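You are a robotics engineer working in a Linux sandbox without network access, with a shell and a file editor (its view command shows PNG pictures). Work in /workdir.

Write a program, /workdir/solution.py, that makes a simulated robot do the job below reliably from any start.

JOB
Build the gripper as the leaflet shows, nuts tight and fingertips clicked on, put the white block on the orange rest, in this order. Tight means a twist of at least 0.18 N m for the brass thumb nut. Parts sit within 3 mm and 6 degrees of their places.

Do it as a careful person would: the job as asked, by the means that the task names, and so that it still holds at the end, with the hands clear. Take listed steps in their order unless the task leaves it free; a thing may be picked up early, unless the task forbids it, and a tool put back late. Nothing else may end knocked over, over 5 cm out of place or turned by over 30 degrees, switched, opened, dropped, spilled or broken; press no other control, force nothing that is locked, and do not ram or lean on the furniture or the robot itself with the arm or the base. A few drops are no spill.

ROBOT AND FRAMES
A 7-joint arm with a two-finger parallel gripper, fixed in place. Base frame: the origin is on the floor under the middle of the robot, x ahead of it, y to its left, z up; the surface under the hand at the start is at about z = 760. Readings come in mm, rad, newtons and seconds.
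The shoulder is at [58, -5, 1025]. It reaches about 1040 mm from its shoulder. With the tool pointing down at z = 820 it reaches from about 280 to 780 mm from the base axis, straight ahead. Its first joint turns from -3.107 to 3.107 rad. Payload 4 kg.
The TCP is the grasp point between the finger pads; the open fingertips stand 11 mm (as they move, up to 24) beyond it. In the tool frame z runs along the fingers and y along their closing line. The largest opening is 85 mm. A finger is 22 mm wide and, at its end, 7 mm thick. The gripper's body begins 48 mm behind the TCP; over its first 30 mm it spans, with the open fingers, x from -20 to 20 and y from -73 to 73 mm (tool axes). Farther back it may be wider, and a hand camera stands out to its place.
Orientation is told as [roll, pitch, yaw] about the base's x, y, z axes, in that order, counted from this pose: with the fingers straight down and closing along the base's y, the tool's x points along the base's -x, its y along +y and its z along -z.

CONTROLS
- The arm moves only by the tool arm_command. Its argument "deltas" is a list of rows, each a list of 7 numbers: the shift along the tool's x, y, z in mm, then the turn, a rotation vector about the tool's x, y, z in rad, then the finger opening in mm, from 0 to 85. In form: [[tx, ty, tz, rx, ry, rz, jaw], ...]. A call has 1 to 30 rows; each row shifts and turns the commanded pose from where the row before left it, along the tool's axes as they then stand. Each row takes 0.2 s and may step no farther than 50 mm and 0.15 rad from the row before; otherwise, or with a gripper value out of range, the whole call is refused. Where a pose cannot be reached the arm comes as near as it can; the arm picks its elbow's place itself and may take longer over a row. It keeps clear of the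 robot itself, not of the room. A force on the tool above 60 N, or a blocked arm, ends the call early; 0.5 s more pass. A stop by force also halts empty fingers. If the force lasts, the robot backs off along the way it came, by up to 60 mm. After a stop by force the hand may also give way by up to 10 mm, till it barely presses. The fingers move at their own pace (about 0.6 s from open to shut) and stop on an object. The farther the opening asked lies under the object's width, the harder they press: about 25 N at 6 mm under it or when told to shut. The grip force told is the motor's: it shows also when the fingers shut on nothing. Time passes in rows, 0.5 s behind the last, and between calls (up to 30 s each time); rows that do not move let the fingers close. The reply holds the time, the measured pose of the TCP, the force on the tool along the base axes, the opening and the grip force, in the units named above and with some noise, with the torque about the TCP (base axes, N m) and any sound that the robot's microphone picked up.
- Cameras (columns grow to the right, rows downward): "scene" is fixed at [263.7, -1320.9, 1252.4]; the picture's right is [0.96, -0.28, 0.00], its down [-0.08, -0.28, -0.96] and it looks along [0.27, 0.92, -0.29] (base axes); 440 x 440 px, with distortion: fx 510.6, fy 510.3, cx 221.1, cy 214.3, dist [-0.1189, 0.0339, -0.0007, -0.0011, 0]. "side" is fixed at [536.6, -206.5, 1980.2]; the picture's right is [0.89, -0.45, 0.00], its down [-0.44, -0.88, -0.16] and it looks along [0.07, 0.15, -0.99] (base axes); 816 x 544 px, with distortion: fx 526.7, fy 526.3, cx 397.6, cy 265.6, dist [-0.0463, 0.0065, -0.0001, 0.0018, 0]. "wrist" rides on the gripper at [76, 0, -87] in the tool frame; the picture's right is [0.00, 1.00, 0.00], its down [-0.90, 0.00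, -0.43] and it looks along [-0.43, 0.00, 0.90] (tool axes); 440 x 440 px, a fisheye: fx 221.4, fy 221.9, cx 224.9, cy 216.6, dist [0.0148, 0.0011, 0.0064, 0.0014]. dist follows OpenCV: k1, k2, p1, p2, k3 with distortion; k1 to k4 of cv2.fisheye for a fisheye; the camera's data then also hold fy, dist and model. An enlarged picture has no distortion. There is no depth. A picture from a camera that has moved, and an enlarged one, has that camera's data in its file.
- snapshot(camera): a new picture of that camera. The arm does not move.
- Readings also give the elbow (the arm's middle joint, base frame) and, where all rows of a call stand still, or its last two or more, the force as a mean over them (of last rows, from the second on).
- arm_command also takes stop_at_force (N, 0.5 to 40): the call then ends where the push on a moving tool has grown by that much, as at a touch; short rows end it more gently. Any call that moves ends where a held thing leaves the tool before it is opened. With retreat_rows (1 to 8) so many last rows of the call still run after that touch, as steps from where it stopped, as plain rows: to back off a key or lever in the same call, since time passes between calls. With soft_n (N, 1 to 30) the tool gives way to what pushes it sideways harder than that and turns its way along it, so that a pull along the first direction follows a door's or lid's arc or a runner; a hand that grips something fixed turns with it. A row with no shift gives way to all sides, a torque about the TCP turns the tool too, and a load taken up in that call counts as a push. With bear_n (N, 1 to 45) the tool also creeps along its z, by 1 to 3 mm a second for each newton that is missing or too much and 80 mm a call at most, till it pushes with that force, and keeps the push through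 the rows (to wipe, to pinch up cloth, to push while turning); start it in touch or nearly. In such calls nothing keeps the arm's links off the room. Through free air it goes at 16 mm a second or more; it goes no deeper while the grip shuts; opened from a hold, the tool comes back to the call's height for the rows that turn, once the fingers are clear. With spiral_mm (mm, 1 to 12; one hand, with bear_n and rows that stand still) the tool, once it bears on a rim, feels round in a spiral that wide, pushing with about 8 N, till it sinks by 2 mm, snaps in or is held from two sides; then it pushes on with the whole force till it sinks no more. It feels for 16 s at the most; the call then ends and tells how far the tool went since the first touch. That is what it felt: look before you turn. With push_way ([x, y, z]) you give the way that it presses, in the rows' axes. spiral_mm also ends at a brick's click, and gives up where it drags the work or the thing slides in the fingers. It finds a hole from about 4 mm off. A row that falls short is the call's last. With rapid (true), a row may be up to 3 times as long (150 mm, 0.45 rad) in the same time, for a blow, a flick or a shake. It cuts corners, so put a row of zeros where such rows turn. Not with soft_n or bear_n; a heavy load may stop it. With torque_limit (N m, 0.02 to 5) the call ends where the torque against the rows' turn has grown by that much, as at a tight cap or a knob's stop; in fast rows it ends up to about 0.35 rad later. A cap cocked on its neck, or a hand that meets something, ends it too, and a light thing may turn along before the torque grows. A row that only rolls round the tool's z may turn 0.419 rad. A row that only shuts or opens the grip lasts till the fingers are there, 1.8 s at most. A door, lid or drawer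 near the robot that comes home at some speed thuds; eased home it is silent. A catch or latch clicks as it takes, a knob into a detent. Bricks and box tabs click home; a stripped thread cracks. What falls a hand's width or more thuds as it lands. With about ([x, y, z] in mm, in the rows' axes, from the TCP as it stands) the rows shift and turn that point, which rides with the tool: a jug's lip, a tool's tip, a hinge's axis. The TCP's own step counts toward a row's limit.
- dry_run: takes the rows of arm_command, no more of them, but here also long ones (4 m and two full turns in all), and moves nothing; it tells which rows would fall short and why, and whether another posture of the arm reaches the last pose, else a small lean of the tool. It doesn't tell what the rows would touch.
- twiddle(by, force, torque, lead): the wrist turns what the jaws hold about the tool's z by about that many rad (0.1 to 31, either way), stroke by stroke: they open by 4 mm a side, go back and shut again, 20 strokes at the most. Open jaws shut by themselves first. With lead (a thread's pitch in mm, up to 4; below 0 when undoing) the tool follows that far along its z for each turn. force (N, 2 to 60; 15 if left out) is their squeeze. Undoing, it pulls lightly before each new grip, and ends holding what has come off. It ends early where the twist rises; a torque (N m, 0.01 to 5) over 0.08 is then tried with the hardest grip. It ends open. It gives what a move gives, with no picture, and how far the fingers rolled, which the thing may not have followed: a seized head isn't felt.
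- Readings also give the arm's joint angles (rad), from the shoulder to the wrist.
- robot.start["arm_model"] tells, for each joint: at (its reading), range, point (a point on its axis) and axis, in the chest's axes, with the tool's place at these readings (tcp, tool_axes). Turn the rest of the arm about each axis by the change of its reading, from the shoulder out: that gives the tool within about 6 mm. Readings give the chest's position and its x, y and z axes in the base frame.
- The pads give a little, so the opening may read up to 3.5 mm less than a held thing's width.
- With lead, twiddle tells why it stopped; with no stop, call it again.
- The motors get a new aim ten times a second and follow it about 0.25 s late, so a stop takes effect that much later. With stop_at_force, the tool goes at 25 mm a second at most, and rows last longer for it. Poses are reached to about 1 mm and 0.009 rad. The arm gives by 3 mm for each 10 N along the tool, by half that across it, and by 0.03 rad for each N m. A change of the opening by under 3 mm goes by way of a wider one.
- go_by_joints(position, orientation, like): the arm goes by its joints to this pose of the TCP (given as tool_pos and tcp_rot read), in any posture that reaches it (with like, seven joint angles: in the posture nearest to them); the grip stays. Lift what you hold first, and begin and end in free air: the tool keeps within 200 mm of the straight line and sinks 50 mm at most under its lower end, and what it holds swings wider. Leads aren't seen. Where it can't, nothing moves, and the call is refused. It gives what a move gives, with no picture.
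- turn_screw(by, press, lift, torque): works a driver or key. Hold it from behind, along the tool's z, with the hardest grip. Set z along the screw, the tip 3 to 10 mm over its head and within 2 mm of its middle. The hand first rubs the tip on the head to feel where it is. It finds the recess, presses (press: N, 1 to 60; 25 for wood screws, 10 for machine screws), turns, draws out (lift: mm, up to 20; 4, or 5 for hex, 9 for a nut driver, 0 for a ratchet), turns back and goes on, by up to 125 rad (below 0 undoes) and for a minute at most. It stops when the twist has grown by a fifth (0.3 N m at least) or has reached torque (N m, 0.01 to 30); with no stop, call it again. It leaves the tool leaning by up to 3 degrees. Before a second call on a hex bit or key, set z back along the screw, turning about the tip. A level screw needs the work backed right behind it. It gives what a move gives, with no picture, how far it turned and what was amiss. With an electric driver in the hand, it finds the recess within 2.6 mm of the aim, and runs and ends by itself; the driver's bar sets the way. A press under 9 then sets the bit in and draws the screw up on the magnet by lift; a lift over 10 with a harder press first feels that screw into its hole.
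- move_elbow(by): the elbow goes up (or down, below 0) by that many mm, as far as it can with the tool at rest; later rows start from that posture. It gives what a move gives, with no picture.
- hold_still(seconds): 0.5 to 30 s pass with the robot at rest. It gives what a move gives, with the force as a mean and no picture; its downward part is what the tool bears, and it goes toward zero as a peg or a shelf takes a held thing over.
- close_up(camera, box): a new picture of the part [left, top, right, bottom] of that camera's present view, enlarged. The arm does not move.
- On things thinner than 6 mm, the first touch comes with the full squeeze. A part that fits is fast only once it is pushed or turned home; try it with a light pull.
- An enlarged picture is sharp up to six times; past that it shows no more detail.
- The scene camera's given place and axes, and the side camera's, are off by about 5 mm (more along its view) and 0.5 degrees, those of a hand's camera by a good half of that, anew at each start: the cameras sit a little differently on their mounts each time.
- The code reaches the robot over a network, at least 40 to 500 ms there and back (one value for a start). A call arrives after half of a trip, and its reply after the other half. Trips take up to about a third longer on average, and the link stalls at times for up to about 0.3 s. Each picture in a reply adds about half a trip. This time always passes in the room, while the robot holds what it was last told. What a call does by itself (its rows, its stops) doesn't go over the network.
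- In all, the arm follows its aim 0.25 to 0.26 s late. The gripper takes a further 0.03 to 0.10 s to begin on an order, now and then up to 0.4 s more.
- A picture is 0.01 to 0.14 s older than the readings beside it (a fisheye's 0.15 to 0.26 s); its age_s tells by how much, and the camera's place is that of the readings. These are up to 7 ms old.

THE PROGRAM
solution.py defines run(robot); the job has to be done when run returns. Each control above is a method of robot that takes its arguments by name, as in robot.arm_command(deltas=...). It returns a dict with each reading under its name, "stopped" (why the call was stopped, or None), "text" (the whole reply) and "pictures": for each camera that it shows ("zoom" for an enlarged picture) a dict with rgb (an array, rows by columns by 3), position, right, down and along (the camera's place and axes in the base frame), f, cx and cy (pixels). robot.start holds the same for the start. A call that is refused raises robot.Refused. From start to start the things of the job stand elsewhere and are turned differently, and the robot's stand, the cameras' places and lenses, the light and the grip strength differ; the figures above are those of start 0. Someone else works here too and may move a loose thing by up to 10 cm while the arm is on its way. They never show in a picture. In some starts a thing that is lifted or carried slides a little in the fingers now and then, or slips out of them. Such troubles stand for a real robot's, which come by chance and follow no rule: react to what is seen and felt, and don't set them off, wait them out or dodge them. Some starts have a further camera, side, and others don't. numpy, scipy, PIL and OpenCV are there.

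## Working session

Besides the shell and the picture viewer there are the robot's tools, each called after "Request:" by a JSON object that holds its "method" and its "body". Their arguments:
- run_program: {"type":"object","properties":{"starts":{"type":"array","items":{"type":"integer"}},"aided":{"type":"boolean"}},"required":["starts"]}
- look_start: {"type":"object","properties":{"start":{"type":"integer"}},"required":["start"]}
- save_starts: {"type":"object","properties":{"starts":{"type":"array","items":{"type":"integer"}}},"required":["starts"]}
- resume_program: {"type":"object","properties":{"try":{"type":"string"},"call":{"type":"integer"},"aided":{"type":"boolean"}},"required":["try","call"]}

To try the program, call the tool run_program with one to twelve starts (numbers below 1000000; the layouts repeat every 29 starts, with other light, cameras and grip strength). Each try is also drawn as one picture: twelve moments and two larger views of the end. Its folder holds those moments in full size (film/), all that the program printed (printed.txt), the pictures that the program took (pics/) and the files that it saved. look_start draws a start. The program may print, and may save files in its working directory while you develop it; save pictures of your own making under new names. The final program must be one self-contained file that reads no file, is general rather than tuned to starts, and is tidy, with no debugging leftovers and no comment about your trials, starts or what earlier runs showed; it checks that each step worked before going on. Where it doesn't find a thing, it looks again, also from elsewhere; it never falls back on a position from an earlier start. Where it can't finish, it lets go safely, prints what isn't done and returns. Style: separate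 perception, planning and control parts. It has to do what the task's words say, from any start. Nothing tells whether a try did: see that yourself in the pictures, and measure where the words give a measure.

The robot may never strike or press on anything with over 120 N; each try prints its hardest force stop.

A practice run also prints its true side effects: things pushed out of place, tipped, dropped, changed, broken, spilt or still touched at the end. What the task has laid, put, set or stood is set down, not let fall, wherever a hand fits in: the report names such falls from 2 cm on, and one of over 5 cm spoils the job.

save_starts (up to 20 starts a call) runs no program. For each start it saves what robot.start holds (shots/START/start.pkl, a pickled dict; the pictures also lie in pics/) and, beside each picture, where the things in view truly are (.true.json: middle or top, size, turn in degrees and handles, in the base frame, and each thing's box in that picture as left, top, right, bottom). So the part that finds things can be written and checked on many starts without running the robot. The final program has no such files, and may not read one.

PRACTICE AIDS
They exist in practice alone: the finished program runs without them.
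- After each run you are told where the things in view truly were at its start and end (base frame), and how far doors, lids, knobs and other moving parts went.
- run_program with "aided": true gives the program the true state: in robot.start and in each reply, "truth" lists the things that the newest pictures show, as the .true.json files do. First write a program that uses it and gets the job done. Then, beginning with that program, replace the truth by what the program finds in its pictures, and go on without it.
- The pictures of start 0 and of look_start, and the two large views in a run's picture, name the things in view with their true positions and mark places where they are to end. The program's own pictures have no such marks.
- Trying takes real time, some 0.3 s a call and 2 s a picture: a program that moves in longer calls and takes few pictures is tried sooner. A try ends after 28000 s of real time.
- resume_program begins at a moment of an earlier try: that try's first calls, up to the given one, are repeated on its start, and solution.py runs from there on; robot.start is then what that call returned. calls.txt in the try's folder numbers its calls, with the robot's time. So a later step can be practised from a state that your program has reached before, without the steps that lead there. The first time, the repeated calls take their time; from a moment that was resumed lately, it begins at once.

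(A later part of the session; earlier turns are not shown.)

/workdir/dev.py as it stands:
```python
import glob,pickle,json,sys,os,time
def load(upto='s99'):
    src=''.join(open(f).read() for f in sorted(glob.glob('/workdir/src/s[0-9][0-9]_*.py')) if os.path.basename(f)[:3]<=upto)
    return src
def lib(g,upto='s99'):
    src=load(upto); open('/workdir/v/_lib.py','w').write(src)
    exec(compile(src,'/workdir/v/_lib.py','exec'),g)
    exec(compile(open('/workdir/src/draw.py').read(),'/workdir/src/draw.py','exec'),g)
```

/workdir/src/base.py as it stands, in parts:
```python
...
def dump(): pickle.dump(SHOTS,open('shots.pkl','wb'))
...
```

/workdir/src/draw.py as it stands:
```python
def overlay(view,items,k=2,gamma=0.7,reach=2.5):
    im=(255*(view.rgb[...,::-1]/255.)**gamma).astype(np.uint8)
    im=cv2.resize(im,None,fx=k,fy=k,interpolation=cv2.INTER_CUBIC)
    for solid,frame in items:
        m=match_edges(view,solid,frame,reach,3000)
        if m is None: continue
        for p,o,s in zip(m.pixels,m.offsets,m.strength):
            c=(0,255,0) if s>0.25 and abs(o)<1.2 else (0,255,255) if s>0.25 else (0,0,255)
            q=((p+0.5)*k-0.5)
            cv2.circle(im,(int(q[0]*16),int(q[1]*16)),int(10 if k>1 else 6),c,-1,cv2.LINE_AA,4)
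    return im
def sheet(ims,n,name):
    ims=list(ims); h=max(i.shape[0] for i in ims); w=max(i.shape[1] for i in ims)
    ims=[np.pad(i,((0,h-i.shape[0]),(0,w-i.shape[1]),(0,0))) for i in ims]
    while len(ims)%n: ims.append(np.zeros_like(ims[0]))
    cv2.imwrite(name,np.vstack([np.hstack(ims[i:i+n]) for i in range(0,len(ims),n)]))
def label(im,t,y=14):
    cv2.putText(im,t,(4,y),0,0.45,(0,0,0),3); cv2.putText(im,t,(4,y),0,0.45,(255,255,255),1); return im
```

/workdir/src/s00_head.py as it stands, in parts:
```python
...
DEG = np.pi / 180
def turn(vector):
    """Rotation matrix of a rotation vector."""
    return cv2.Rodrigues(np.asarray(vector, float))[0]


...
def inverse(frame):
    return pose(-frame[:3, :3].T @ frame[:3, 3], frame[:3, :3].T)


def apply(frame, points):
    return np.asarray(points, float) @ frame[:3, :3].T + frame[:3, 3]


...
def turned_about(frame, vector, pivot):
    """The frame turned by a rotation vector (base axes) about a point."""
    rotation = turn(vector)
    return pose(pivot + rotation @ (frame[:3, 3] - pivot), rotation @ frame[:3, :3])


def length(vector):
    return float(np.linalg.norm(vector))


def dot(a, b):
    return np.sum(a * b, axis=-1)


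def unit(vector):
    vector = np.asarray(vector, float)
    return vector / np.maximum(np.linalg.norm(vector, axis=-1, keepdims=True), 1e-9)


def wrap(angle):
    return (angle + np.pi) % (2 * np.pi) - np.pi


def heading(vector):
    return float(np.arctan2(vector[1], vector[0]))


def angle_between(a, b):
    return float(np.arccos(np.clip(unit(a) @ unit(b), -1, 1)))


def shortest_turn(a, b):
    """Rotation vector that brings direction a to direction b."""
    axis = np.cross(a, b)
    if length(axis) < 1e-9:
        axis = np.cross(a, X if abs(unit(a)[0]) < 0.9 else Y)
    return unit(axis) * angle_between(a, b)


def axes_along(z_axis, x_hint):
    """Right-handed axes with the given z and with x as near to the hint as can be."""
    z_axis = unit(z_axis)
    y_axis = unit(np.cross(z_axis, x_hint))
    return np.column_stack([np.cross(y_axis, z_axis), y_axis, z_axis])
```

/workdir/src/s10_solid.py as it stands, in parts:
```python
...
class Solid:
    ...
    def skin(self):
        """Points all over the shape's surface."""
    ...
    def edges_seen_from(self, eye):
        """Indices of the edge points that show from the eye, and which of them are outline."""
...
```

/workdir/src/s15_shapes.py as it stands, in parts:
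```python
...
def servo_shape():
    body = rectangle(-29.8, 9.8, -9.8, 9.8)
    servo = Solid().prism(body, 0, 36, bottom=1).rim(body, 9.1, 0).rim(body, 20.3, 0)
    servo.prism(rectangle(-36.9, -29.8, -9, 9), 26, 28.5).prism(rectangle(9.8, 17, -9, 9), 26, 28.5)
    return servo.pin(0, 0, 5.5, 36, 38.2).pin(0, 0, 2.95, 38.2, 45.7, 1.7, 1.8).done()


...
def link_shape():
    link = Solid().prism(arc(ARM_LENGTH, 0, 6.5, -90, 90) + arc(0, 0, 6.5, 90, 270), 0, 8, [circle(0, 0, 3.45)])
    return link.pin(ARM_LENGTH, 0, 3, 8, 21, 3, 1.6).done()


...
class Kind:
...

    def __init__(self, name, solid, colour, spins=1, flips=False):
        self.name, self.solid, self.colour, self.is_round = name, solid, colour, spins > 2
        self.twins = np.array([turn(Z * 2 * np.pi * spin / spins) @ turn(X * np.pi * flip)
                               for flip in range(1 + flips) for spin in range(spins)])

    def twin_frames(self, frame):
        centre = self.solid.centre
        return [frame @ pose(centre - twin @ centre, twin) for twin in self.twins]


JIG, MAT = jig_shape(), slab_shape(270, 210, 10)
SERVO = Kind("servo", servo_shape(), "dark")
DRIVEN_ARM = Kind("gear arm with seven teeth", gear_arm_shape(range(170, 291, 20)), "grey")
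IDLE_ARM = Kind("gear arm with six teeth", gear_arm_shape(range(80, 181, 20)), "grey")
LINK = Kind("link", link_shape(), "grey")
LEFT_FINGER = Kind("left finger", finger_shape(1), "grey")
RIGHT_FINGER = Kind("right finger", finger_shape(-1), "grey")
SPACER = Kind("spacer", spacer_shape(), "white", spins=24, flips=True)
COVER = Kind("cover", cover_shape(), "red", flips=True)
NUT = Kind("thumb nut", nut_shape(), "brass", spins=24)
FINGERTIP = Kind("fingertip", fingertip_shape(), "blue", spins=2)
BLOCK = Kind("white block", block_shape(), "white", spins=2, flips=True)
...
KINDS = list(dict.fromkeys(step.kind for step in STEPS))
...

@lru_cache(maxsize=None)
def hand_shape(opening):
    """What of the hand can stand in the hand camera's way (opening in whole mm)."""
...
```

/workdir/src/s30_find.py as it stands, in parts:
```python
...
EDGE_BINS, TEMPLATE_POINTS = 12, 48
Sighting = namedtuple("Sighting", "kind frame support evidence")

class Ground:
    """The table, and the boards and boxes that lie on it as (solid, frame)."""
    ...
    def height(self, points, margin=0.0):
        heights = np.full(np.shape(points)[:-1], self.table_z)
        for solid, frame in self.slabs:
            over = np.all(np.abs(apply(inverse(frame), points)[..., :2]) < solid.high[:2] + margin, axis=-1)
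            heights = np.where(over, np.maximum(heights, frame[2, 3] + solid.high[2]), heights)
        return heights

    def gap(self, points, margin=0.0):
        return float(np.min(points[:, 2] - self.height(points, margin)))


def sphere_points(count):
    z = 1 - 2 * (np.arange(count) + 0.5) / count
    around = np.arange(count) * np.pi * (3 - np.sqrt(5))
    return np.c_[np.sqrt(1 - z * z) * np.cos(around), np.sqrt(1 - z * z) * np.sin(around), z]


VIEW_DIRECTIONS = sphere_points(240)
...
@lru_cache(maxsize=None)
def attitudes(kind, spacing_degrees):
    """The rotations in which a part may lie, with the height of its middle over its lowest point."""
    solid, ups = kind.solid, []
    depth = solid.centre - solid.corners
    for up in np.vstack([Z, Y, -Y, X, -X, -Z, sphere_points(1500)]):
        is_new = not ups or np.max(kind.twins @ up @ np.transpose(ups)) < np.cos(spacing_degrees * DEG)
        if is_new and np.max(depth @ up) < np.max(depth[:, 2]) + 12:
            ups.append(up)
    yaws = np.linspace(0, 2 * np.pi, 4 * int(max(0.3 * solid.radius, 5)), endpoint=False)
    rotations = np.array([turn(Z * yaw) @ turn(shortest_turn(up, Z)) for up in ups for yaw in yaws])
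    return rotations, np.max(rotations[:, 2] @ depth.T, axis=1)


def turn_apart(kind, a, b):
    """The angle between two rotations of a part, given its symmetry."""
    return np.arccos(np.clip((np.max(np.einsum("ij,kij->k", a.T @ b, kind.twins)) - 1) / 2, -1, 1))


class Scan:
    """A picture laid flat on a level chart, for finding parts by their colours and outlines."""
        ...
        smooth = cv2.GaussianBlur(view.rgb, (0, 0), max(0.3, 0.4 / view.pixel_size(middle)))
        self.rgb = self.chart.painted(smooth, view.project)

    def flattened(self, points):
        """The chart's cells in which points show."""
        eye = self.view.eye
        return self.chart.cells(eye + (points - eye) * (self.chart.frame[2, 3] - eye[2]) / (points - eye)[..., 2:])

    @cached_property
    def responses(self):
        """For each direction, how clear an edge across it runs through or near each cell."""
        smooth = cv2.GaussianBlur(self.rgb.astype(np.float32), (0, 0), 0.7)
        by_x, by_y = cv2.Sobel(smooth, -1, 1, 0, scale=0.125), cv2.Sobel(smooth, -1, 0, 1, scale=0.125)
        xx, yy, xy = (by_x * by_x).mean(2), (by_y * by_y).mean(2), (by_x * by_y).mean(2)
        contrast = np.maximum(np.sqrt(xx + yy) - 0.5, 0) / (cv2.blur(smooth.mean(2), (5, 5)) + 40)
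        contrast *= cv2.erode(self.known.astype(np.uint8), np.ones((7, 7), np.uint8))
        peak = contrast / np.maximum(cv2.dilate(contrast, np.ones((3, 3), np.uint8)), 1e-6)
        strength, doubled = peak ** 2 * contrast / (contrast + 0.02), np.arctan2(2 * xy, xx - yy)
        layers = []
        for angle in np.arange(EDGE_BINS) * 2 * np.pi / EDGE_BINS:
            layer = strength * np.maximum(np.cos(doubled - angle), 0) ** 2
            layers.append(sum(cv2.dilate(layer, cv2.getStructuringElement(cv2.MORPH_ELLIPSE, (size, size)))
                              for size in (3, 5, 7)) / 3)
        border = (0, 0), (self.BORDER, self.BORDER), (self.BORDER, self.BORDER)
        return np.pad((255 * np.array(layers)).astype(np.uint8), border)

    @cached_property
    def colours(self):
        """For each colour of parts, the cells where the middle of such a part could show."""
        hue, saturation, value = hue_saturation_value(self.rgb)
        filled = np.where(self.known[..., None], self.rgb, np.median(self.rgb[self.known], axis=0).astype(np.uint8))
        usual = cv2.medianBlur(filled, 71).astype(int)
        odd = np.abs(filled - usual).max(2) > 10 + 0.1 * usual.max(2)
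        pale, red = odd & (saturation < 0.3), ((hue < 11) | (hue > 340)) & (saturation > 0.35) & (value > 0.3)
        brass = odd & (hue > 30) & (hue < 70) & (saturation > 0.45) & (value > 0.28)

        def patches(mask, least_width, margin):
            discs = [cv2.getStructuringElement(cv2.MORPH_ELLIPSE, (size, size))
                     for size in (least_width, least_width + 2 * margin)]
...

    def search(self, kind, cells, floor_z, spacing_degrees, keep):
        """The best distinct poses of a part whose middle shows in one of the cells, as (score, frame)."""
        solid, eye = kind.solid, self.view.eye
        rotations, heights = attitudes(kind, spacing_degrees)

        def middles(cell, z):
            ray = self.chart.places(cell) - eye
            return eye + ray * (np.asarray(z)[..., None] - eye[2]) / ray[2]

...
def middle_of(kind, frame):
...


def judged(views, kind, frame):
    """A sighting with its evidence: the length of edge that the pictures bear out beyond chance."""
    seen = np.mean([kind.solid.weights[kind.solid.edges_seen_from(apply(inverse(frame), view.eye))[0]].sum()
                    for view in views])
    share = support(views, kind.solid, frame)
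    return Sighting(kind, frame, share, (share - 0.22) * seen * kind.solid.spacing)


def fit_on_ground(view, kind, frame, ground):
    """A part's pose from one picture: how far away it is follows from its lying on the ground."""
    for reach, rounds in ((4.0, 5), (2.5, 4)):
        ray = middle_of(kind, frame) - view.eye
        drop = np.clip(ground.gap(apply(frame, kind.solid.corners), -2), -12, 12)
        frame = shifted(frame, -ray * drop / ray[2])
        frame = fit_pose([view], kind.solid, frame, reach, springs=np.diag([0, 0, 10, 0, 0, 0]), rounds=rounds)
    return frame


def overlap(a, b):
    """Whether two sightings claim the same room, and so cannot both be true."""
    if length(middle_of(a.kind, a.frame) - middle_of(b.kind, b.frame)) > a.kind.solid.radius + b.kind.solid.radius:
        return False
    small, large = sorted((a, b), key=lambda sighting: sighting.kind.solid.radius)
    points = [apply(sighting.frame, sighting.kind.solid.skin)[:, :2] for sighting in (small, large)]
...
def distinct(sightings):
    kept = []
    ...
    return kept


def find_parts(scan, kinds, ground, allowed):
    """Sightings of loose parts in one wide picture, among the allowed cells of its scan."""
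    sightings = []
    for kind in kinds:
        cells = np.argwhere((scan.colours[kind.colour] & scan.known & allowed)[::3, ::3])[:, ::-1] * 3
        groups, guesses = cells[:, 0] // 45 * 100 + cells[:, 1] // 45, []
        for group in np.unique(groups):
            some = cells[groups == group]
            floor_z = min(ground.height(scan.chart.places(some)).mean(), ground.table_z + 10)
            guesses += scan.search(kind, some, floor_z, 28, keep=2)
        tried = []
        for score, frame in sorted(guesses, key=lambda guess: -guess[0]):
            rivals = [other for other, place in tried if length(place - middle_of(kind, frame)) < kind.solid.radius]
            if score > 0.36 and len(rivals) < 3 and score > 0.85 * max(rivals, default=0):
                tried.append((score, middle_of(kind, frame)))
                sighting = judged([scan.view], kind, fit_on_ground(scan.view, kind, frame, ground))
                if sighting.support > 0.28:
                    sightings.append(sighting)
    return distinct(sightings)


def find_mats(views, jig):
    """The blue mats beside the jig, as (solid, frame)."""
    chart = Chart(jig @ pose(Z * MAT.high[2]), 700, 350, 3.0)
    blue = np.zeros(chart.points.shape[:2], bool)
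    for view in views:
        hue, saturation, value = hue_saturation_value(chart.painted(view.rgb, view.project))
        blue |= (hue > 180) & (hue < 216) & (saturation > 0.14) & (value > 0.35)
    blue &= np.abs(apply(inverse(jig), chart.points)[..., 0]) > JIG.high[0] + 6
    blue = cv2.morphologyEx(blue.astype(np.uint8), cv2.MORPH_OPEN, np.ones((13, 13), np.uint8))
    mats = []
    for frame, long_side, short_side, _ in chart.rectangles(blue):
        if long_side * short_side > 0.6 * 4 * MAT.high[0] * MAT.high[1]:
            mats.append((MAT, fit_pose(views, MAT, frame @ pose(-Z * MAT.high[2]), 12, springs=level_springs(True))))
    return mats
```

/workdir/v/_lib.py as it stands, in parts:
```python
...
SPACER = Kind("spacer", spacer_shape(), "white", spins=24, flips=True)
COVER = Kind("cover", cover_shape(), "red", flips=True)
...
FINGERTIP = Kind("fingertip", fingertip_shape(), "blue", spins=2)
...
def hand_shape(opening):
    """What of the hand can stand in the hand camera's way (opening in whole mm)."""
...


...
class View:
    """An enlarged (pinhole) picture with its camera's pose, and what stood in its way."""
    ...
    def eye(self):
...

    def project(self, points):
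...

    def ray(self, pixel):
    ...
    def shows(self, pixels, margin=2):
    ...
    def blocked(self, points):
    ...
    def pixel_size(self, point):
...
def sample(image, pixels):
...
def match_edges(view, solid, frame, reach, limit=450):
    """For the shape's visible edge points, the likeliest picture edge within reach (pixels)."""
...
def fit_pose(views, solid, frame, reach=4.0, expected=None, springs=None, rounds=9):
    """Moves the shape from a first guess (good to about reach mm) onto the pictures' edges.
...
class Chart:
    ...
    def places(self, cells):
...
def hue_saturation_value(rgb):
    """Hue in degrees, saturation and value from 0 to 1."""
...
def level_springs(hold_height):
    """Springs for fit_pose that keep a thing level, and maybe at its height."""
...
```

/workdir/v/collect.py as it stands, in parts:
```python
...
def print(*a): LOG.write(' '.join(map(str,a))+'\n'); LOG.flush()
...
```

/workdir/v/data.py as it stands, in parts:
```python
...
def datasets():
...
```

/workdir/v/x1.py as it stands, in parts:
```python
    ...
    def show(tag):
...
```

```bash
cd /workdir; python - <<'EOF'
p='src/s30_find.py'; s=open(p).read()
a=s.index("@lru_cache(maxsize=None)\ndef template_points"); b=s.index("def turn_apart")
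s=s[:a]+'''def fair_weights(places, normals, weights, near):
    """Weights for edge points in a picture such that edges which fall together count once,
    and such that all sides of the outline count about alike, however short they are."""
    offsets = places[:, None] - places
    crowd = (dot(offsets, offsets) < near ** 2) & (np.abs(normals @ normals.T) > 0.8)
    once = weights / crowd.sum(1)
    outward = normals * np.where(dot(normals, places - places.mean(0)) < 0, -1, 1)[:, None]
    alike = (outward @ outward.T > 0.92) @ once
    return once, once / (alike + 0.06 * once.sum())


@lru_cache(maxsize=None)
def template_points(solid):
    """For each of the view directions, a fixed number of the edge points that show from there."""
    table = []
    for direction in VIEW_DIRECTIONS:
        index, outline = solid.edges_seen_from(solid.centre + 300 * direction)
        axes = axes_along(direction, X)[:, :2]
        normals = unit(np.cross(solid.tangents[index], direction) @ axes)
        weights = solid.weights[index] * np.where(outline, 1.0, 0.6)
        weights = np.cumsum(fair_weights(solid.points[index] @ axes, normals, weights, 2.6)[1])
        shares = (np.arange(TEMPLATE_POINTS) + 0.5) / TEMPLATE_POINTS
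        table.append(index[np.searchsorted(weights, shares * weights[-1])])
    return np.array(table)


@lru_cache(maxsize=None)
def attitudes(kind, spacing_degrees, anyhow):
    """The rotations in which a part may lie, with the height of its middle over its lowest point."""
    solid, ups = kind.solid, []
    depth = solid.centre - solid.corners
    for up in np.vstack([Z, Y, -Y, X, -X, -Z, sphere_points(1500)]):
        is_new = not ups or np.max(kind.twins @ up @ np.transpose(ups)) < np.cos(spacing_degrees * DEG)
        if is_new and np.max(depth @ up) < np.max(depth[:, 2]) + 12 and (anyhow or kind.is_usual(up)):
            ups.append(up)
    yaws = np.linspace(0, 2 * np.pi, 4 * int(max(0.3 * solid.radius, 5)), endpoint=False)
    rotations = np.array([turn(Z * yaw) @ turn(shortest_turn(up, Z)) for up in ups for yaw in yaws])
    return rotations, np.max(rotations[:, 2] @ depth.T, axis=1)


def colour_classes(rgb):
    """For each colour of parts, which pixels could have it."""
    hue, saturation, value = hue_saturation_value(rgb)
    brownish_or_bluish = ((hue > 8) & (hue < 50) & (value < 0.6)) | ((hue > 180) & (hue < 212))
    pale = saturation < np.where(brownish_or_bluish, 0.17, 0.3)
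    red = ((hue < 11) | (hue > 335)) & (saturation > 0.25) & (value > 0.2)
    brass = (hue > 29) & (hue < 70) & (saturation > 0.45)
    return {"grey": pale, "white": pale & (value > 0.35), "red": red,
            "brass": brass | ((value > 0.9) & (hue < 100)),
            "blue": (hue > 198) & (hue < 235) & (saturation > 0.38),
            "dark": (pale & (value < 0.6)) | red | brass}


'''+s[b:]
a=s.index("    @cached_property\n    def colours"); b=s.index("    def search")
s=s[:a]+'''    @cached_property
    def seeds(self):
        """For each colour of parts, the cells where the middle of such a part could show."""
        filled = np.where(self.known[..., None], self.rgb, np.median(self.rgb[self.known], axis=0).astype(np.uint8))
        usual = cv2.medianBlur(filled, 71).astype(int)
        odd = np.abs(filled - usual).max(2) > 10 + 0.1 * usual.max(2)
        colour, bright = colour_classes(self.rgb), self.rgb.max(2)

        def patches(mask, least_width, margin):
            discs = [cv2.getStructuringElement(cv2.MORPH_ELLIPSE, (size, size))
                     for size in (least_width, least_width + 2 * margin)]
            return cv2.dilate(cv2.erode(mask.astype(np.uint8), discs[0]), discs[1]) > 0

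        marks = (colour["red"] | colour["brass"]) & odd & (bright > 70)
        return {"grey": patches(odd & colour["grey"] & (bright > 50), 7, 1),
                "white": patches(odd & colour["white"] & (bright > 140), 4, 3),
                "brass": patches(odd & colour["brass"] & (bright > 70), 6, 3),
                "blue": patches(odd & colour["blue"], 9, 0),
                "red": patches(colour["red"] & (bright > 90), 29, -6),
                "dark": (patches(odd & colour["dark"] & (bright < 140), 11, 2)
                         | patches(marks, 3, 16) & patches(colour["dark"], 11, 0) & ~patches(marks, 15, 4))}

'''+s[b:]
s=s.replace("def search(self, kind, cells, floor_z, spacing_degrees, keep):","def search(self, kind, cells, floor_z, spacing_degrees, anyhow, keep):").replace("attitudes(kind, spacing_degrees)\n\n        def","attitudes(kind, spacing_degrees, anyhow)\n\n        def")
a=s.index("def judged"); b=s.index("def fit_on_ground")
s=s[:a]+'''def judged(views, kind, frame):
    """A sighting: how well the pictures bear out its edges and colour, and how much edge it explains."""
    solid, grades, edges = kind.solid, [], []
    for view in views:
        matches = match_edges(view, solid, frame, 2.4, limit=300)
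        if matches is None:
            grades.append(0.0)
            edges.append(0.0)
            continue
        near = 2.6 / view.pixel_size(middle_of(kind, frame))
        once, fair = fair_weights(matches.pixels, matches.normals, matches.weights, near)
        hits = matches.strength * np.exp(-0.5 * (matches.offsets / 1.2) ** 2)
        inside = apply(frame, solid.skin[solid.skin[:, 2] > -1][::3])
        inside = view.project(inside[~view.blocked(inside)])
        shown = view.shows(inside)
        coloured = colour_classes(sample(view.rgb, inside[None]))[kind.colour][0] & shown
        grades.append(np.average(hits, weights=fair) * min(1.0, 0.25 + coloured.mean()) * min(1.0, 0.2 + shown.mean()))
        edges.append(5.2 * once.sum())
    grade = float(np.mean(grades))
    return Sighting(kind, frame, grade, (grade - 0.25) * np.mean(edges))


'''+s[b:]
s=s.replace('"kind frame support evidence"','"kind frame grade evidence"').replace("sighting.support > 0.28","sighting.grade > 0.3")
s=s.replace("def find_parts(scan, kinds, ground, allowed):","def find_parts(scan, kinds, ground, allowed, anyhow):").replace("scan.colours[","scan.seeds[").replace("floor_z, 28, keep=2","floor_z, 28, anyhow, keep=2")
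s=s.replace("solid.skin[solid.skin[:, 2] > -1][::3]","solid.skin[::3]")
open(p,'w').write(s)
p='src/s15_shapes.py'; s=open(p).read()
s=s.replace('''    def twin_frames''','''    def is_usual(self, up):
        """Whether it is common for the part to lie with this direction of its own pointing up."""
        return up[2] > 0.55 or (self.topples and up[2] > -0.35)

    def twin_frames''')
s=s.replace('''spins=1, flips=False):
        self.name, self.solid, self.colour, self.is_round = name, solid, colour, spins > 2
''','''spins=1, flips=False, topples=False):
        self.name, self.solid, self.colour = name, solid, colour
        self.is_round, self.topples = spins > 2, topples
''')
s=s.replace('servo_shape(), "dark")','servo_shape(), "dark", topples=True)').replace('link_shape(), "grey")','link_shape(), "grey", topples=True)').replace('spins=24, flips=True)','spins=24, flips=True, topples=True)').replace('"brass", spins=24)','"brass", spins=24, topples=True)').replace('"blue", spins=2)','"blue", spins=2, topples=True)')
open(p,'w').write(s)
EOF
cat > v/b1.py <<'EOF'
import dev; from dev import *; dev.lib(globals())
sys.path.insert(0,'v'); from data import *
np.set_printoptions(precision=0,suppress=True,linewidth=200)
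cv2.setNumThreads(1)
DS=datasets()
for s in map(int,sys.argv[1:]):
    D=DS[s]; jig=D['jig']; zs=[z for z in D['shots'] if z['tag']=='tile']; tiles=[View(z,D['mount']) for z in zs]
    t0=time.time()
    g=Ground(jig[2,3]); g.slabs=find_mats(tiles,jig)
    al=[];ims=[]
    for v in tiles:
        r=v.ray(np.array(v.rgb.shape[1::-1])/2); mid=v.eye+r*(jig[2,3]+12-v.eye[2])/r[2]
        sc=Scan(v,mid,250)
        loc=apply(inverse(jig),sc.chart.points)
        allowed=~((np.abs(loc[...,0])<146)&(np.abs(loc[...,1])<76))
        f=find_parts(sc,[k for k in KINDS if k is not BLOCK],g,allowed,False); al+=f
        ims.append(overlay(v,[(x.kind.solid,x.frame) for x in f if x.grade>0.4],1))
    sheet([ims[i] for i in (2,3,4,5,1,0,7,6)],4,'v/t%d.png'%s)
    pickle.dump([(x.kind.name,)+x[1:] for x in al],open('v/sight%d.pkl'%s,'wb'))
    al=distinct(al); T=[t for t in D['truth'] if 'block' not in t['name']]; used=set()
    out=[];bad=[];good=[]
    for x in al:
        c=middle_of(x.kind,x.frame); d=[length(c-t['centre']) for t in T]; i=int(np.argmin(d)); t=T[i]
        ok=d[i]<12 and NAMES[x.kind.name]==t['name']
        tilt=angle_between(x.frame[:3,2],Z)/DEG
        if ok:
            used.add(i); good.append(x.grade)
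            if d[i]>6 or abs(tilt-t['tilt'])>20 or x.grade<0.5: out.append('ok %s %.2f tilt %.0f/%d d %.0f'%(x.kind.name,x.grade,tilt,t['tilt'],d[i]))
        else: bad.append((x.grade,'%s %.2f %s t%.0f %s'%(x.kind.name[-11:],x.grade,apply(inverse(jig),c)[:2],tilt,'ON '+t['name'] if d[i]<25 else '')))
    print('start',s,len(g.slabs),'good',len(good),'min %.2f med %.2f'%(min(good),np.median(good)),'bad',len(bad),'time %.0f'%(time.time()-t0))
    print('   ',[b[1] for b in sorted(bad)[::-1][:4]]); 
    if out: print('   ',out)
    for i,t in enumerate(T):
        if i not in used: print('    MISSED',t['name'],apply(inverse(jig),t['centre']),t['tilt'])
EOF
export OMP_NUM_THREADS=1; (./py v/b1.py 17 1 > /tmp/o1 2>&1 &  ./py v/b1.py 7 11 > /tmp/o2 2>&1; wait); cat /tmp/o1 /tmp/o2 | cut -c1-400
```

```text
start 17 2 good 13 min 0.56 med 0.88 bad 65 time 32
    ['spacer 0.68 [336. 199.] t106 ', 'spacer 0.68 [371. 229.] t70 ', 'spacer 0.66 [-412.  126.] t90 ', 'spacer 0.64 [-415.  223.] t99 ']
    MISSED fingertip [234. -20.  18.] 0
start 1 2 good 14 min 0.62 med 0.74 bad 40 time 14
    ['spacer 0.67 [-412.  150.] t88 ', 'spacer 0.65 [689. 147.] t60 ', 'spacer 0.64 [-412.  247.] t101 ', 'spacer 0.60 [577. 125.] t69 ']
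start 7 2 good 13 min 0.54 med 0.75 bad 41 time 29
    ['spacer 0.70 [375. 222.] t72 ', 'spacer 0.62 [688. 145.] t63 ', 'spacer 0.59 [-410.  248.] t82 ', 'spacer 0.59 [-410.  149.] t67 ']
    ['ok left finger 0.65 tilt 43/0 d 10', 'ok link 0.75 tilt 24/0 d 11']
    MISSED gear arm [-269.  -55.   20.] 0
start 11 2 good 13 min 0.55 med 0.77 bad 46 time 19
    ['link 0.75 [-473. -123.] t27 ON finger link', 'spacer 0.68 [374. 223.] t71 ', 'spacer 0.61 [-411.  247.] t101 ', 'spacer 0.60 [644. 138.] t62 ']
    ['ok right finger 0.69 tilt 13/0 d 12', 'ok servo 0.55 tilt 94/0 d 6', 'ok fingertip 0.78 tilt 9/0 d 12', 'ok spacer 0.77 tilt 4/0 d 11', 'ok spacer 0.88 tilt 99/90 d 9']
    MISSED finger link [-473. -128.   10.] 0
```

View /workdir/v/t7.png

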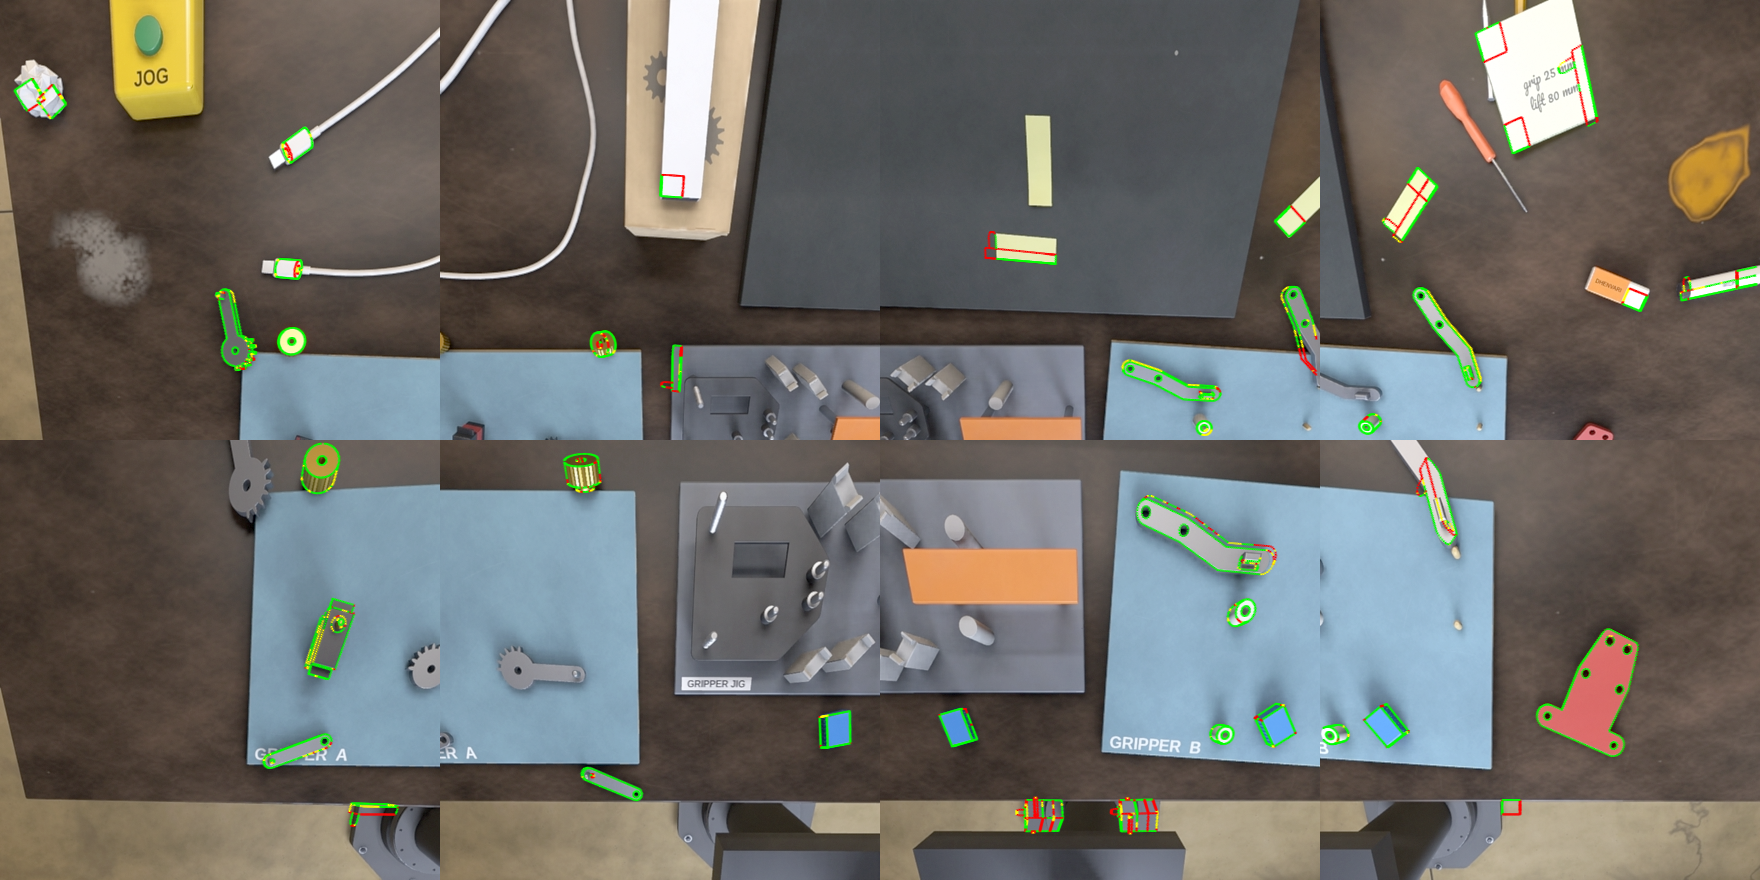

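```bash
cd /workdir; python - <<'EOF'
p='src/s30_find.py'; s=open(p).read()
a=s.index("def judged"); b=s.index("def fit_on_ground")
s=s[:a]+'''def colour_grade(view, kind, frame):
    """How well (0 to 1) a part's outline is filled with its colour, and holds that colour in."""
    points = apply(frame, kind.solid.skin)
    pixels, size = view.project(points), view.pixel_size(middle_of(kind, frame))
    shown = view.shows(pixels[::3]) & ~view.blocked(points[::3])
    if shown.sum() < 10:
        return 0.0
    inside = sample(view.rgb, pixels[::3][shown][None])
    coloured = colour_classes(inside)[kind.colour][0]
    corner = pixels.min(0) - 10 / size
    cells = np.rint((pixels - corner) * size).astype(int)
    mask = np.ones(cells.max(0) + 11, np.uint8)
    mask[cells[:, 0], cells[:, 1]] = 0
    ring = corner + np.argwhere(np.abs(cv2.distanceTransform(mask, cv2.DIST_L2, 3) - 4) < 0.6) / size
    outside = sample(view.rgb, ring[None])[0].astype(float)
    own = np.median(inside[0], axis=0)
    leak = np.mean(np.abs(outside - own).max(1) < 3 + 0.08 * own.max())
    return min(1.0, 0.25 + coloured.mean()) * min(1.0, 0.2 + shown.mean()) * np.clip(1.1 - 2 * leak, 0.5, 1)


def judged(views, kind, frame):
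    """A sighting: how well the pictures bear out its edges and colour, and how much edge it explains."""
    grades, edges = np.zeros((2, len(views)))
    for number, view in enumerate(views):
        matches = match_edges(view, kind.solid, frame, 2.4, limit=300)
        if matches is not None:
            near = 2.6 / view.pixel_size(middle_of(kind, frame))
            once, fair = fair_weights(matches.pixels, matches.normals, matches.weights, near)
            hits = matches.strength * np.exp(-0.5 * (matches.offsets / 1.2) ** 2)
            grades[number] = np.average(hits, weights=fair) * colour_grade(view, kind, frame)
            edges[number] = 5.2 * once.sum()
    return Sighting(kind, frame, grades.mean(), (grades.mean() - 0.3) * edges.mean())


'''+s[b:]
open(p,'w').write(s)
EOF
cat > v/b2.py <<'EOF'
import dev; from dev import *; dev.lib(globals())
sys.path.insert(0,'v'); from data import *
DS=datasets(); ims=[]
for a in sys.argv[1:]:
    s,x,y=map(int,a.split(','))
    D=DS[s]; jig=D['jig']; p=apply(jig,(x,y,12))
    tiles=[View(z,D['mount']) for z in D['shots'] if z['tag']=='tile']
    v=min(tiles,key=lambda v:length(v.project(p)-220))
    r=v.ray(np.array(v.rgb.shape[1::-1])/2); mid=v.eye+r*(jig[2,3]+12-v.eye[2])/r[2]
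    sc=Scan(v,mid,250); c=np.rint(sc.chart.cells(p)).astype(int); sl=np.s_[max(c[1]-60,0):c[1]+60,max(c[0]-60,0):c[0]+60]
    print(a,[round(float(h[c[1],c[0]]),2) for h in hue_saturation_value(sc.rgb)],sc.rgb[c[1],c[0]],cv2.medianBlur(sc.rgb,71)[c[1],c[0]])
    cc=colour_classes(sc.rgb); u=lambda m:m[sl].astype(np.uint8)*255
    row=[sc.rgb[sl][...,::-1],np.dstack([u(cc['blue']),u(cc['grey']),u(cc['dark'])]),np.dstack([u(sc.seeds['blue']),u(sc.seeds['grey']),u(sc.seeds['dark'])]),np.dstack([sc.responses.max(0)[90:-90,90:-90][sl]]*3)]
    ims+=[cv2.resize(i,(300,300),interpolation=0) for i in row]
sheet(ims,4,'v/a.png')
EOF
./py v/b2.py 7,-269,-55 17,234,-20
```

```text
7,-269,-55 [240.0, 0.05, 0.49] [118 118 124] [ 98 118 131]
17,234,-20 [206.72, 0.51, 0.92] [116 182 235] [145 185 217]
```

```bash
cd /workdir; python - <<'EOF'
p='src/s30_find.py'; s=open(p).read()
s=s.replace("""        odd = np.abs(filled - usual).max(2) > 10 + 0.1 * usual.max(2)
""","""        change = filled - usual
        odd = np.abs(change).max(2) + 1.5 * np.ptp(change, axis=2) > 14 + 0.12 * usual.max(2)
""")
open(p,'w').write(s)
EOF
export OMP_NUM_THREADS=1; (./py v/b1.py 17 1 2 3 6 8 > /tmp/o1 2>&1 &  ./py v/b1.py 7 11 10 12 15 24 > /tmp/o2 2>&1; wait); cat /tmp/o1 /tmp/o2 | cut -c1-300
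```

```text
start 17 2 good 14 min 0.56 med 0.87 bad 41 time 32
    ['spacer 0.57 [-415.  223.] t99 ', 'spacer 0.55 [644. 155.] t66 ', 'spacer 0.54 [336. 199.] t106 ', 'spacer 0.52 [104. 258.] t97 ']
    ['ok gear arm with six teeth 0.61 tilt 15/16 d 6']
start 1 2 good 13 min 0.62 med 0.74 bad 28 time 15
    ['spacer 0.64 [643. 137.] t65 ', 'left finger 0.59 [264.  37.] t16 ON gripper finger', 'spacer 0.58 [-412.  247.] t101 ', 'spacer 0.57 [-412.  150.] t88 ']
    MISSED gripper finger [267.  42.  18.] 0
start 2 2 good 14 min 0.48 med 0.74 bad 23 time 23
    ['spacer 0.55 [-450.  103.] t113 ', 'link 0.48 [420.   1.] t70 ', 'spacer 0.47 [ 28. 309.] t78 ', 'spacer 0.40 [-476.  197.] t112 ']
    ['ok fingertip 0.68 tilt 71/0 d 5', 'ok right finger 0.48 tilt 11/0 d 3']
start 3 2 good 13 min 0.58 med 0.77 bad 25 time 22
    ['link 0.62 [-179.  -20.] t27 ON finger link', 'spacer 0.61 [655. 104.] t69 ', 'spacer 0.61 [-396.  252.] t99 ', 'spacer 0.53 [351. 171.] t70 ']
    ['ok fingertip 0.81 tilt 54/0 d 9']
    MISSED finger link [-181.  -16.   20.] 0
start 6 2 good 14 min 0.65 med 0.75 bad 28 time 17
    ['spacer 0.54 [-383. -131.] t100 ', 'spacer 0.52 [338. 193.] t104 ', 'spacer 0.50 [109. 262.] t95 ', 'spacer 0.47 [107. 214.] t85 ']
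    ['ok left finger 0.71 tilt 24/25 d 7', 'ok link 0.80 tilt 15/0 d 9', 'ok fingertip 0.78 tilt 99/0 d 4']
start 8 2 good 14 min 0.53 med 0.73 bad 27 time 17
    ['spacer 0.67 [ 70. 280.] t99 ', 'spacer 0.52 [-433.  112.] t71 ', 'spacer 0.50 [307. 235.] t98 ', 'spacer 0.47 [-443.  210.] t74 ']
start 7 2 good 14 min 0.54 med 0.76 bad 28 time 29
    ['spacer 0.59 [-410.  248.] t82 ', 'spacer 0.53 [338. 192.] t105 ', 'spacer 0.52 [-410.  149.] t67 ', 'spacer 0.49 [688. 145.] t63 ']
    ['ok left finger 0.65 tilt 43/0 d 10']
start 11 2 good 13 min 0.53 med 0.77 bad 38 time 18
    ['link 0.75 [-473. -123.] t27 ON finger link', 'spacer 0.57 [-170.   43.] t89 ', 'spacer 0.53 [339. 194.] t105 ', 'spacer 0.52 [-411.  247.] t101 ']
    ['ok right finger 0.69 tilt 13/0 d 12', 'ok fingertip 0.78 tilt 9/0 d 12', 'ok servo 0.55 tilt 94/0 d 6', 'ok spacer 0.77 tilt 4/0 d 11', 'ok spacer 0.88 tilt 99/90 d 9']
    MISSED finger link [-473. -128.   10.] 0
start 10 2 good 14 min 0.44 med 0.78 bad 45 time 23
    ['spacer 0.51 [321. 217.] t102 ', 'spacer 0.51 [ 87. 272.] t82 ', 'spacer 0.49 [ 88. 224.] t82 ', 'thumb nut 0.47 [524. 173.] t96 ']
    ['ok fingertip 0.76 tilt 47/0 d 9', 'ok gear arm with six teeth 0.44 tilt 2/0 d 2']
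start 12 2 good 14 min 0.66 med 0.77 bad 23 time 23
    ['spacer 0.55 [-419.  263.] t100 ', 'spacer 0.52 [-425.  164.] t82 ', 'link 0.52 [-483.  -99.] t23 ', 'spacer 0.51 [329. 184.] t104 ']
start 15 2 good 14 min 0.66 med 0.83 bad 33 time 19
    ['spacer 0.59 [-413.  150.] t89 ', 'spacer 0.54 [-412.  247.] t100 ', 'spacer 0.53 [338. 193.] t106 ', 'spacer 0.52 [109. 262.] t96 ']
    ['ok fingertip 0.66 tilt 37/34 d 11']
start 24 2 good 14 min 0.57 med 0.75 bad 28 time 17
    ['spacer 0.50 [308. 219.] t100 ', 'spacer 0.50 [333. 252.] t100 ', 'spacer 0.50 [ 72. 266.] t80 ', 'spacer 0.47 [ 75. 219.] t80 ']
    ['ok link 0.58 tilt 36/0 d 4']
```

```bash
cd /workdir; python - <<'EOF'
p='src/s30_find.py'; s=open(p).read()
a=s.index("def find_mats")
s=s[:a]+'''def settled(views, kind, frame):
    """The best fit near a pose; a part that lies nearly level on one of its sides is made to lie just so."""
    solid = kind.solid
    frame = fit_pose(views, solid, frame, 1.5, rounds=5)
    up = frame[2, :3]
    sides = [Z, -Z] + ([unit(up * (1, 1, 0))] if kind.is_round else [X, -X, Y, -Y])
    side = max(sides, key=lambda side: side @ up)
    if angle_between(side, up) < 1.5 / solid.radius:
        level = turned_about(frame, shortest_turn(frame[:3, :3] @ side, Z), middle_of(kind, frame))
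        frame = fit_pose(views, solid, level, 1.0, springs=level_springs(False), rounds=4)
    return frame


def identify(views, kinds, near, ground, anyhow=False):
    """The sighting that best explains close pictures of the spot near a point, or None."""
    guesses, floor_z = [], float(ground.height(near))
    for view in views:
        scan = Scan(view, near, max(kind.solid.radius for kind in kinds) + 25)
        cells = np.argwhere(np.linalg.norm(scan.chart.points - near, axis=2)[::2, ::2] < 15)[:, ::-1] * 2
        for kind in kinds:
            guesses += [(score, kind, frame, view) for score, frame in scan.search(kind, cells, floor_z, 16, anyhow, 5)]
    guesses.sort(key=lambda guess: -guess[0] * guess[1].solid.radius ** 0.2)
    sightings = []
    for _, kind, frame, view in guesses[:12]:
        frame = fit_pose(views, kind.solid, fit_on_ground(view, kind, frame, ground), 5.0, rounds=10)
        sighting = judged(views, kind, frame)
        afloat = abs(ground.gap(apply(frame, kind.solid.corners), -1))
        sightings.append(sighting._replace(evidence=sighting.evidence * np.clip(1.1 - afloat / 25, 0.6, 1)))
    best = max(sightings, key=lambda sighting: sighting.evidence)
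    return judged(views, best.kind, settled(views, best.kind, best.frame))


'''+s[a:]
open(p,'w').write(s)
EOF
cat > v/b3.py <<'EOF'
import dev; from dev import *; dev.lib(globals())
sys.path.insert(0,'v'); from data import *
np.set_printoptions(precision=1,suppress=True,linewidth=200)
cv2.setNumThreads(1)
DS=datasets(); rng=np.random.default_rng(0); ims=[]; res={}
for s in map(int,sys.argv[2:]):
    D=DS[s]; jig=D['jig']; tiles=[View(z,D['mount']) for z in D['shots'] if z['tag']=='tile']
    t0=time.time(); g=Ground(jig[2,3]); g.slabs=find_mats(tiles,jig); gs=[];ds=[]; res[s]=dict(slabs=[f for _,f in g.slabs],jig=jig,parts=[])
    for t,zs in near(D):
        if 'block' in t['name']: continue
        now=[u for u in zs[1]['truth'] if u['name']==t['name'] and length(np.array(u['centre'])-t['centre'])<3]
        if not now: continue
        views=[View(z,D['mount'],[(hand_shape(85),z['tool'])]) for z in zs]
        k0=[k for k in KINDS if NAMES[k.name]==t['name']][0]
        kinds=[k for k in KINDS if k.colour==k0.colour and k is not BLOCK]
        x=identify(views,kinds,np.array(t['centre'])+rng.normal(0,3,3),g)
        res[s]['parts'].append((x.kind.name,x.frame,t))
        c=middle_of(x.kind,x.frame); d=c-t['centre']; tilt=angle_between(x.frame[:3,2],Z)/DEG
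        if x.kind in(SPACER,COVER): tilt=min(tilt,180-tilt)
        dy=wrap(heading(x.frame[:3,0])-t['yaw']*DEG)/DEG
        if x.kind is FINGERTIP: dy=(dy+90)%180-90
        if x.kind.is_round: dy=0
        gs.append(x.grade); ds.append(length(d))
        if NAMES[x.kind.name]!=t['name'] or length(d)>1.8 or abs(tilt-t['tilt'])>4 or abs(dy)>4 or x.grade<0.5:
            msg='%d %s g%.2f d%s tilt %.0f/%d dyaw %.0f'%(s,x.kind.name[-10:],x.grade,d,tilt,t['tilt'],dy); print('   ',msg,t['name'])
            ims+=[label(cv2.resize(overlay(v,[(x.kind.solid,x.frame)],1),(330,330),interpolation=cv2.INTER_AREA),msg) for v in views]
    print(s,len(gs),'grade %.2f %.2f'%(min(gs),np.median(gs)),'d %.1f'%np.median(ds),'time %.0f'%(time.time()-t0))
pickle.dump(res,open('v/poses_%s.pkl'%sys.argv[1],'wb'))
if ims: sheet(ims[:24],6,'v/%s.png'%sys.argv[1])
EOF
export OMP_NUM_THREADS=1; (./py v/b3.py a 17 1 2 3 6 8 0 4 5 9 > /tmp/o1 2>&1 &  ./py v/b3.py b 7 11 10 12 15 24 16 19 20 22 > /tmp/o2 2>&1; wait); cat /tmp/o1 /tmp/o2 | cut -c1-200
```

```text
17 14 grade 0.60 0.77 d 0.9 time 26
    1 servo g0.48 d[ 0.  -0.8  0.7] tilt 0/0 dyaw 0 gripper servo
1 14 grade 0.48 0.76 d 1.1 time 14
    2 link g0.47 d[ 0.5 -0.2  0.1] tilt 0/0 dyaw 0 finger link
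2 14 grade 0.47 0.72 d 1.0 time 12
    3  six teeth g0.78 d[ 1.  -0.4  1.6] tilt 0/0 dyaw 1 gear arm
    3 ght finger g0.73 d[0.7 0.3 0.6] tilt 14/0 dyaw 1 gripper finger
3 13 grade 0.59 0.73 d 1.0 time 14
    6 servo g0.46 d[-0.5  0.7  1.7] tilt 90/90 dyaw -0 gripper servo
    6 thumb nut g0.51 d[-0.2  0.8  1.9] tilt 0/0 dyaw 0 brass thumb nut
6 14 grade 0.46 0.74 d 1.1 time 12
8 14 grade 0.54 0.71 d 0.7 time 13
    0 servo g0.55 d[-0.7  7.2  0.2] tilt 23/23 dyaw 0 gripper servo
    0 even teeth g0.64 d[-0.2  6.2  0.3] tilt 8/12 dyaw 0 gear arm
    0 link g0.59 d[ 0.5  6.1 -0.3] tilt 3/0 dyaw -0 finger link
    0 eft finger g0.57 d[6.4 2.5 0.5] tilt 0/0 dyaw -0 gripper finger
    0 spacer g0.41 d[6.1 2.8 0.4] tilt 90/90 dyaw 0 nylon spacer
    0  six teeth g0.66 d[1.4 6.1 0.7] tilt 0/0 dyaw -0 gear arm
    0 link g0.62 d[-0.4  6.7 -0.3] tilt 0/0 dyaw -0 finger link
    0 ght finger g0.84 d[6.7 0.8 0.3] tilt 0/0 dyaw -0 gripper finger
    0 spacer g0.56 d[6.5 1.  0.6] tilt 0/0 dyaw 0 nylon spacer
    0 cover g0.82 d[ 7.  -0.4  1.5] tilt 0/0 dyaw -0 gear cover
    0 fingertip g0.54 d[ 6.6 -0.1 -0.3] tilt 0/0 dyaw 0 fingertip
    0 thumb nut g0.56 d[0.3 6.5 0.8] tilt 0/0 dyaw 0 brass thumb nut
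    0 fingertip g0.55 d[6.4 1.6 0.4] tilt 0/0 dyaw -0 fingertip
    0 thumb nut g0.63 d[3.2 6.  0.4] tilt 50/50 dyaw 0 brass thumb nut
0 14 grade 0.41 0.58 d 6.6 time 13
    4 thumb nut g0.63 d[ 0.6 -0.4  2. ] tilt 0/0 dyaw 0 brass thumb nut
    4 thumb nut g0.69 d[ 0.8 -0.2  1.7] tilt 0/0 dyaw 0 brass thumb nut
4 14 grade 0.57 0.72 d 1.1 time 13
5 14 grade 0.54 0.71 d 1.1 time 15
    9 link g0.71 d[0.4 0.4 1.9] tilt 0/0 dyaw -0 finger link
    9 fingertip g0.60 d[-0.7  1.2  1.5] tilt 28/28 dyaw -0 fingertip
9 13 grade 0.60 0.71 d 1.1 time 16
7 14 grade 0.54 0.74 d 0.6 time 25
    11 eft finger g0.76 d[-0.1 -0.5  0.3] tilt 4/0 dyaw -0 gripper finger
11 14 grade 0.56 0.73 d 0.8 time 13
10 14 grade 0.59 0.69 d 1.1 time 12
12 14 grade 0.60 0.77 d 0.9 time 14
15 14 grade 0.60 0.74 d 0.9 time 13
24 14 grade 0.53 0.71 d 1.0 time 12
16 14 grade 0.59 0.73 d 0.7 time 14
    19 link g0.52 d[0.7 0.4 0.6] tilt 97/90 dyaw 0 finger link
19 14 grade 0.52 0.70 d 1.0 time 12
    20 link g0.54 d[-0.3 -0.2  3.2] tilt 90/90 dyaw 0 finger link
20 14 grade 0.54 0.72 d 1.0 time 13
22 14 grade 0.52 0.67 d 0.8 time 17
```

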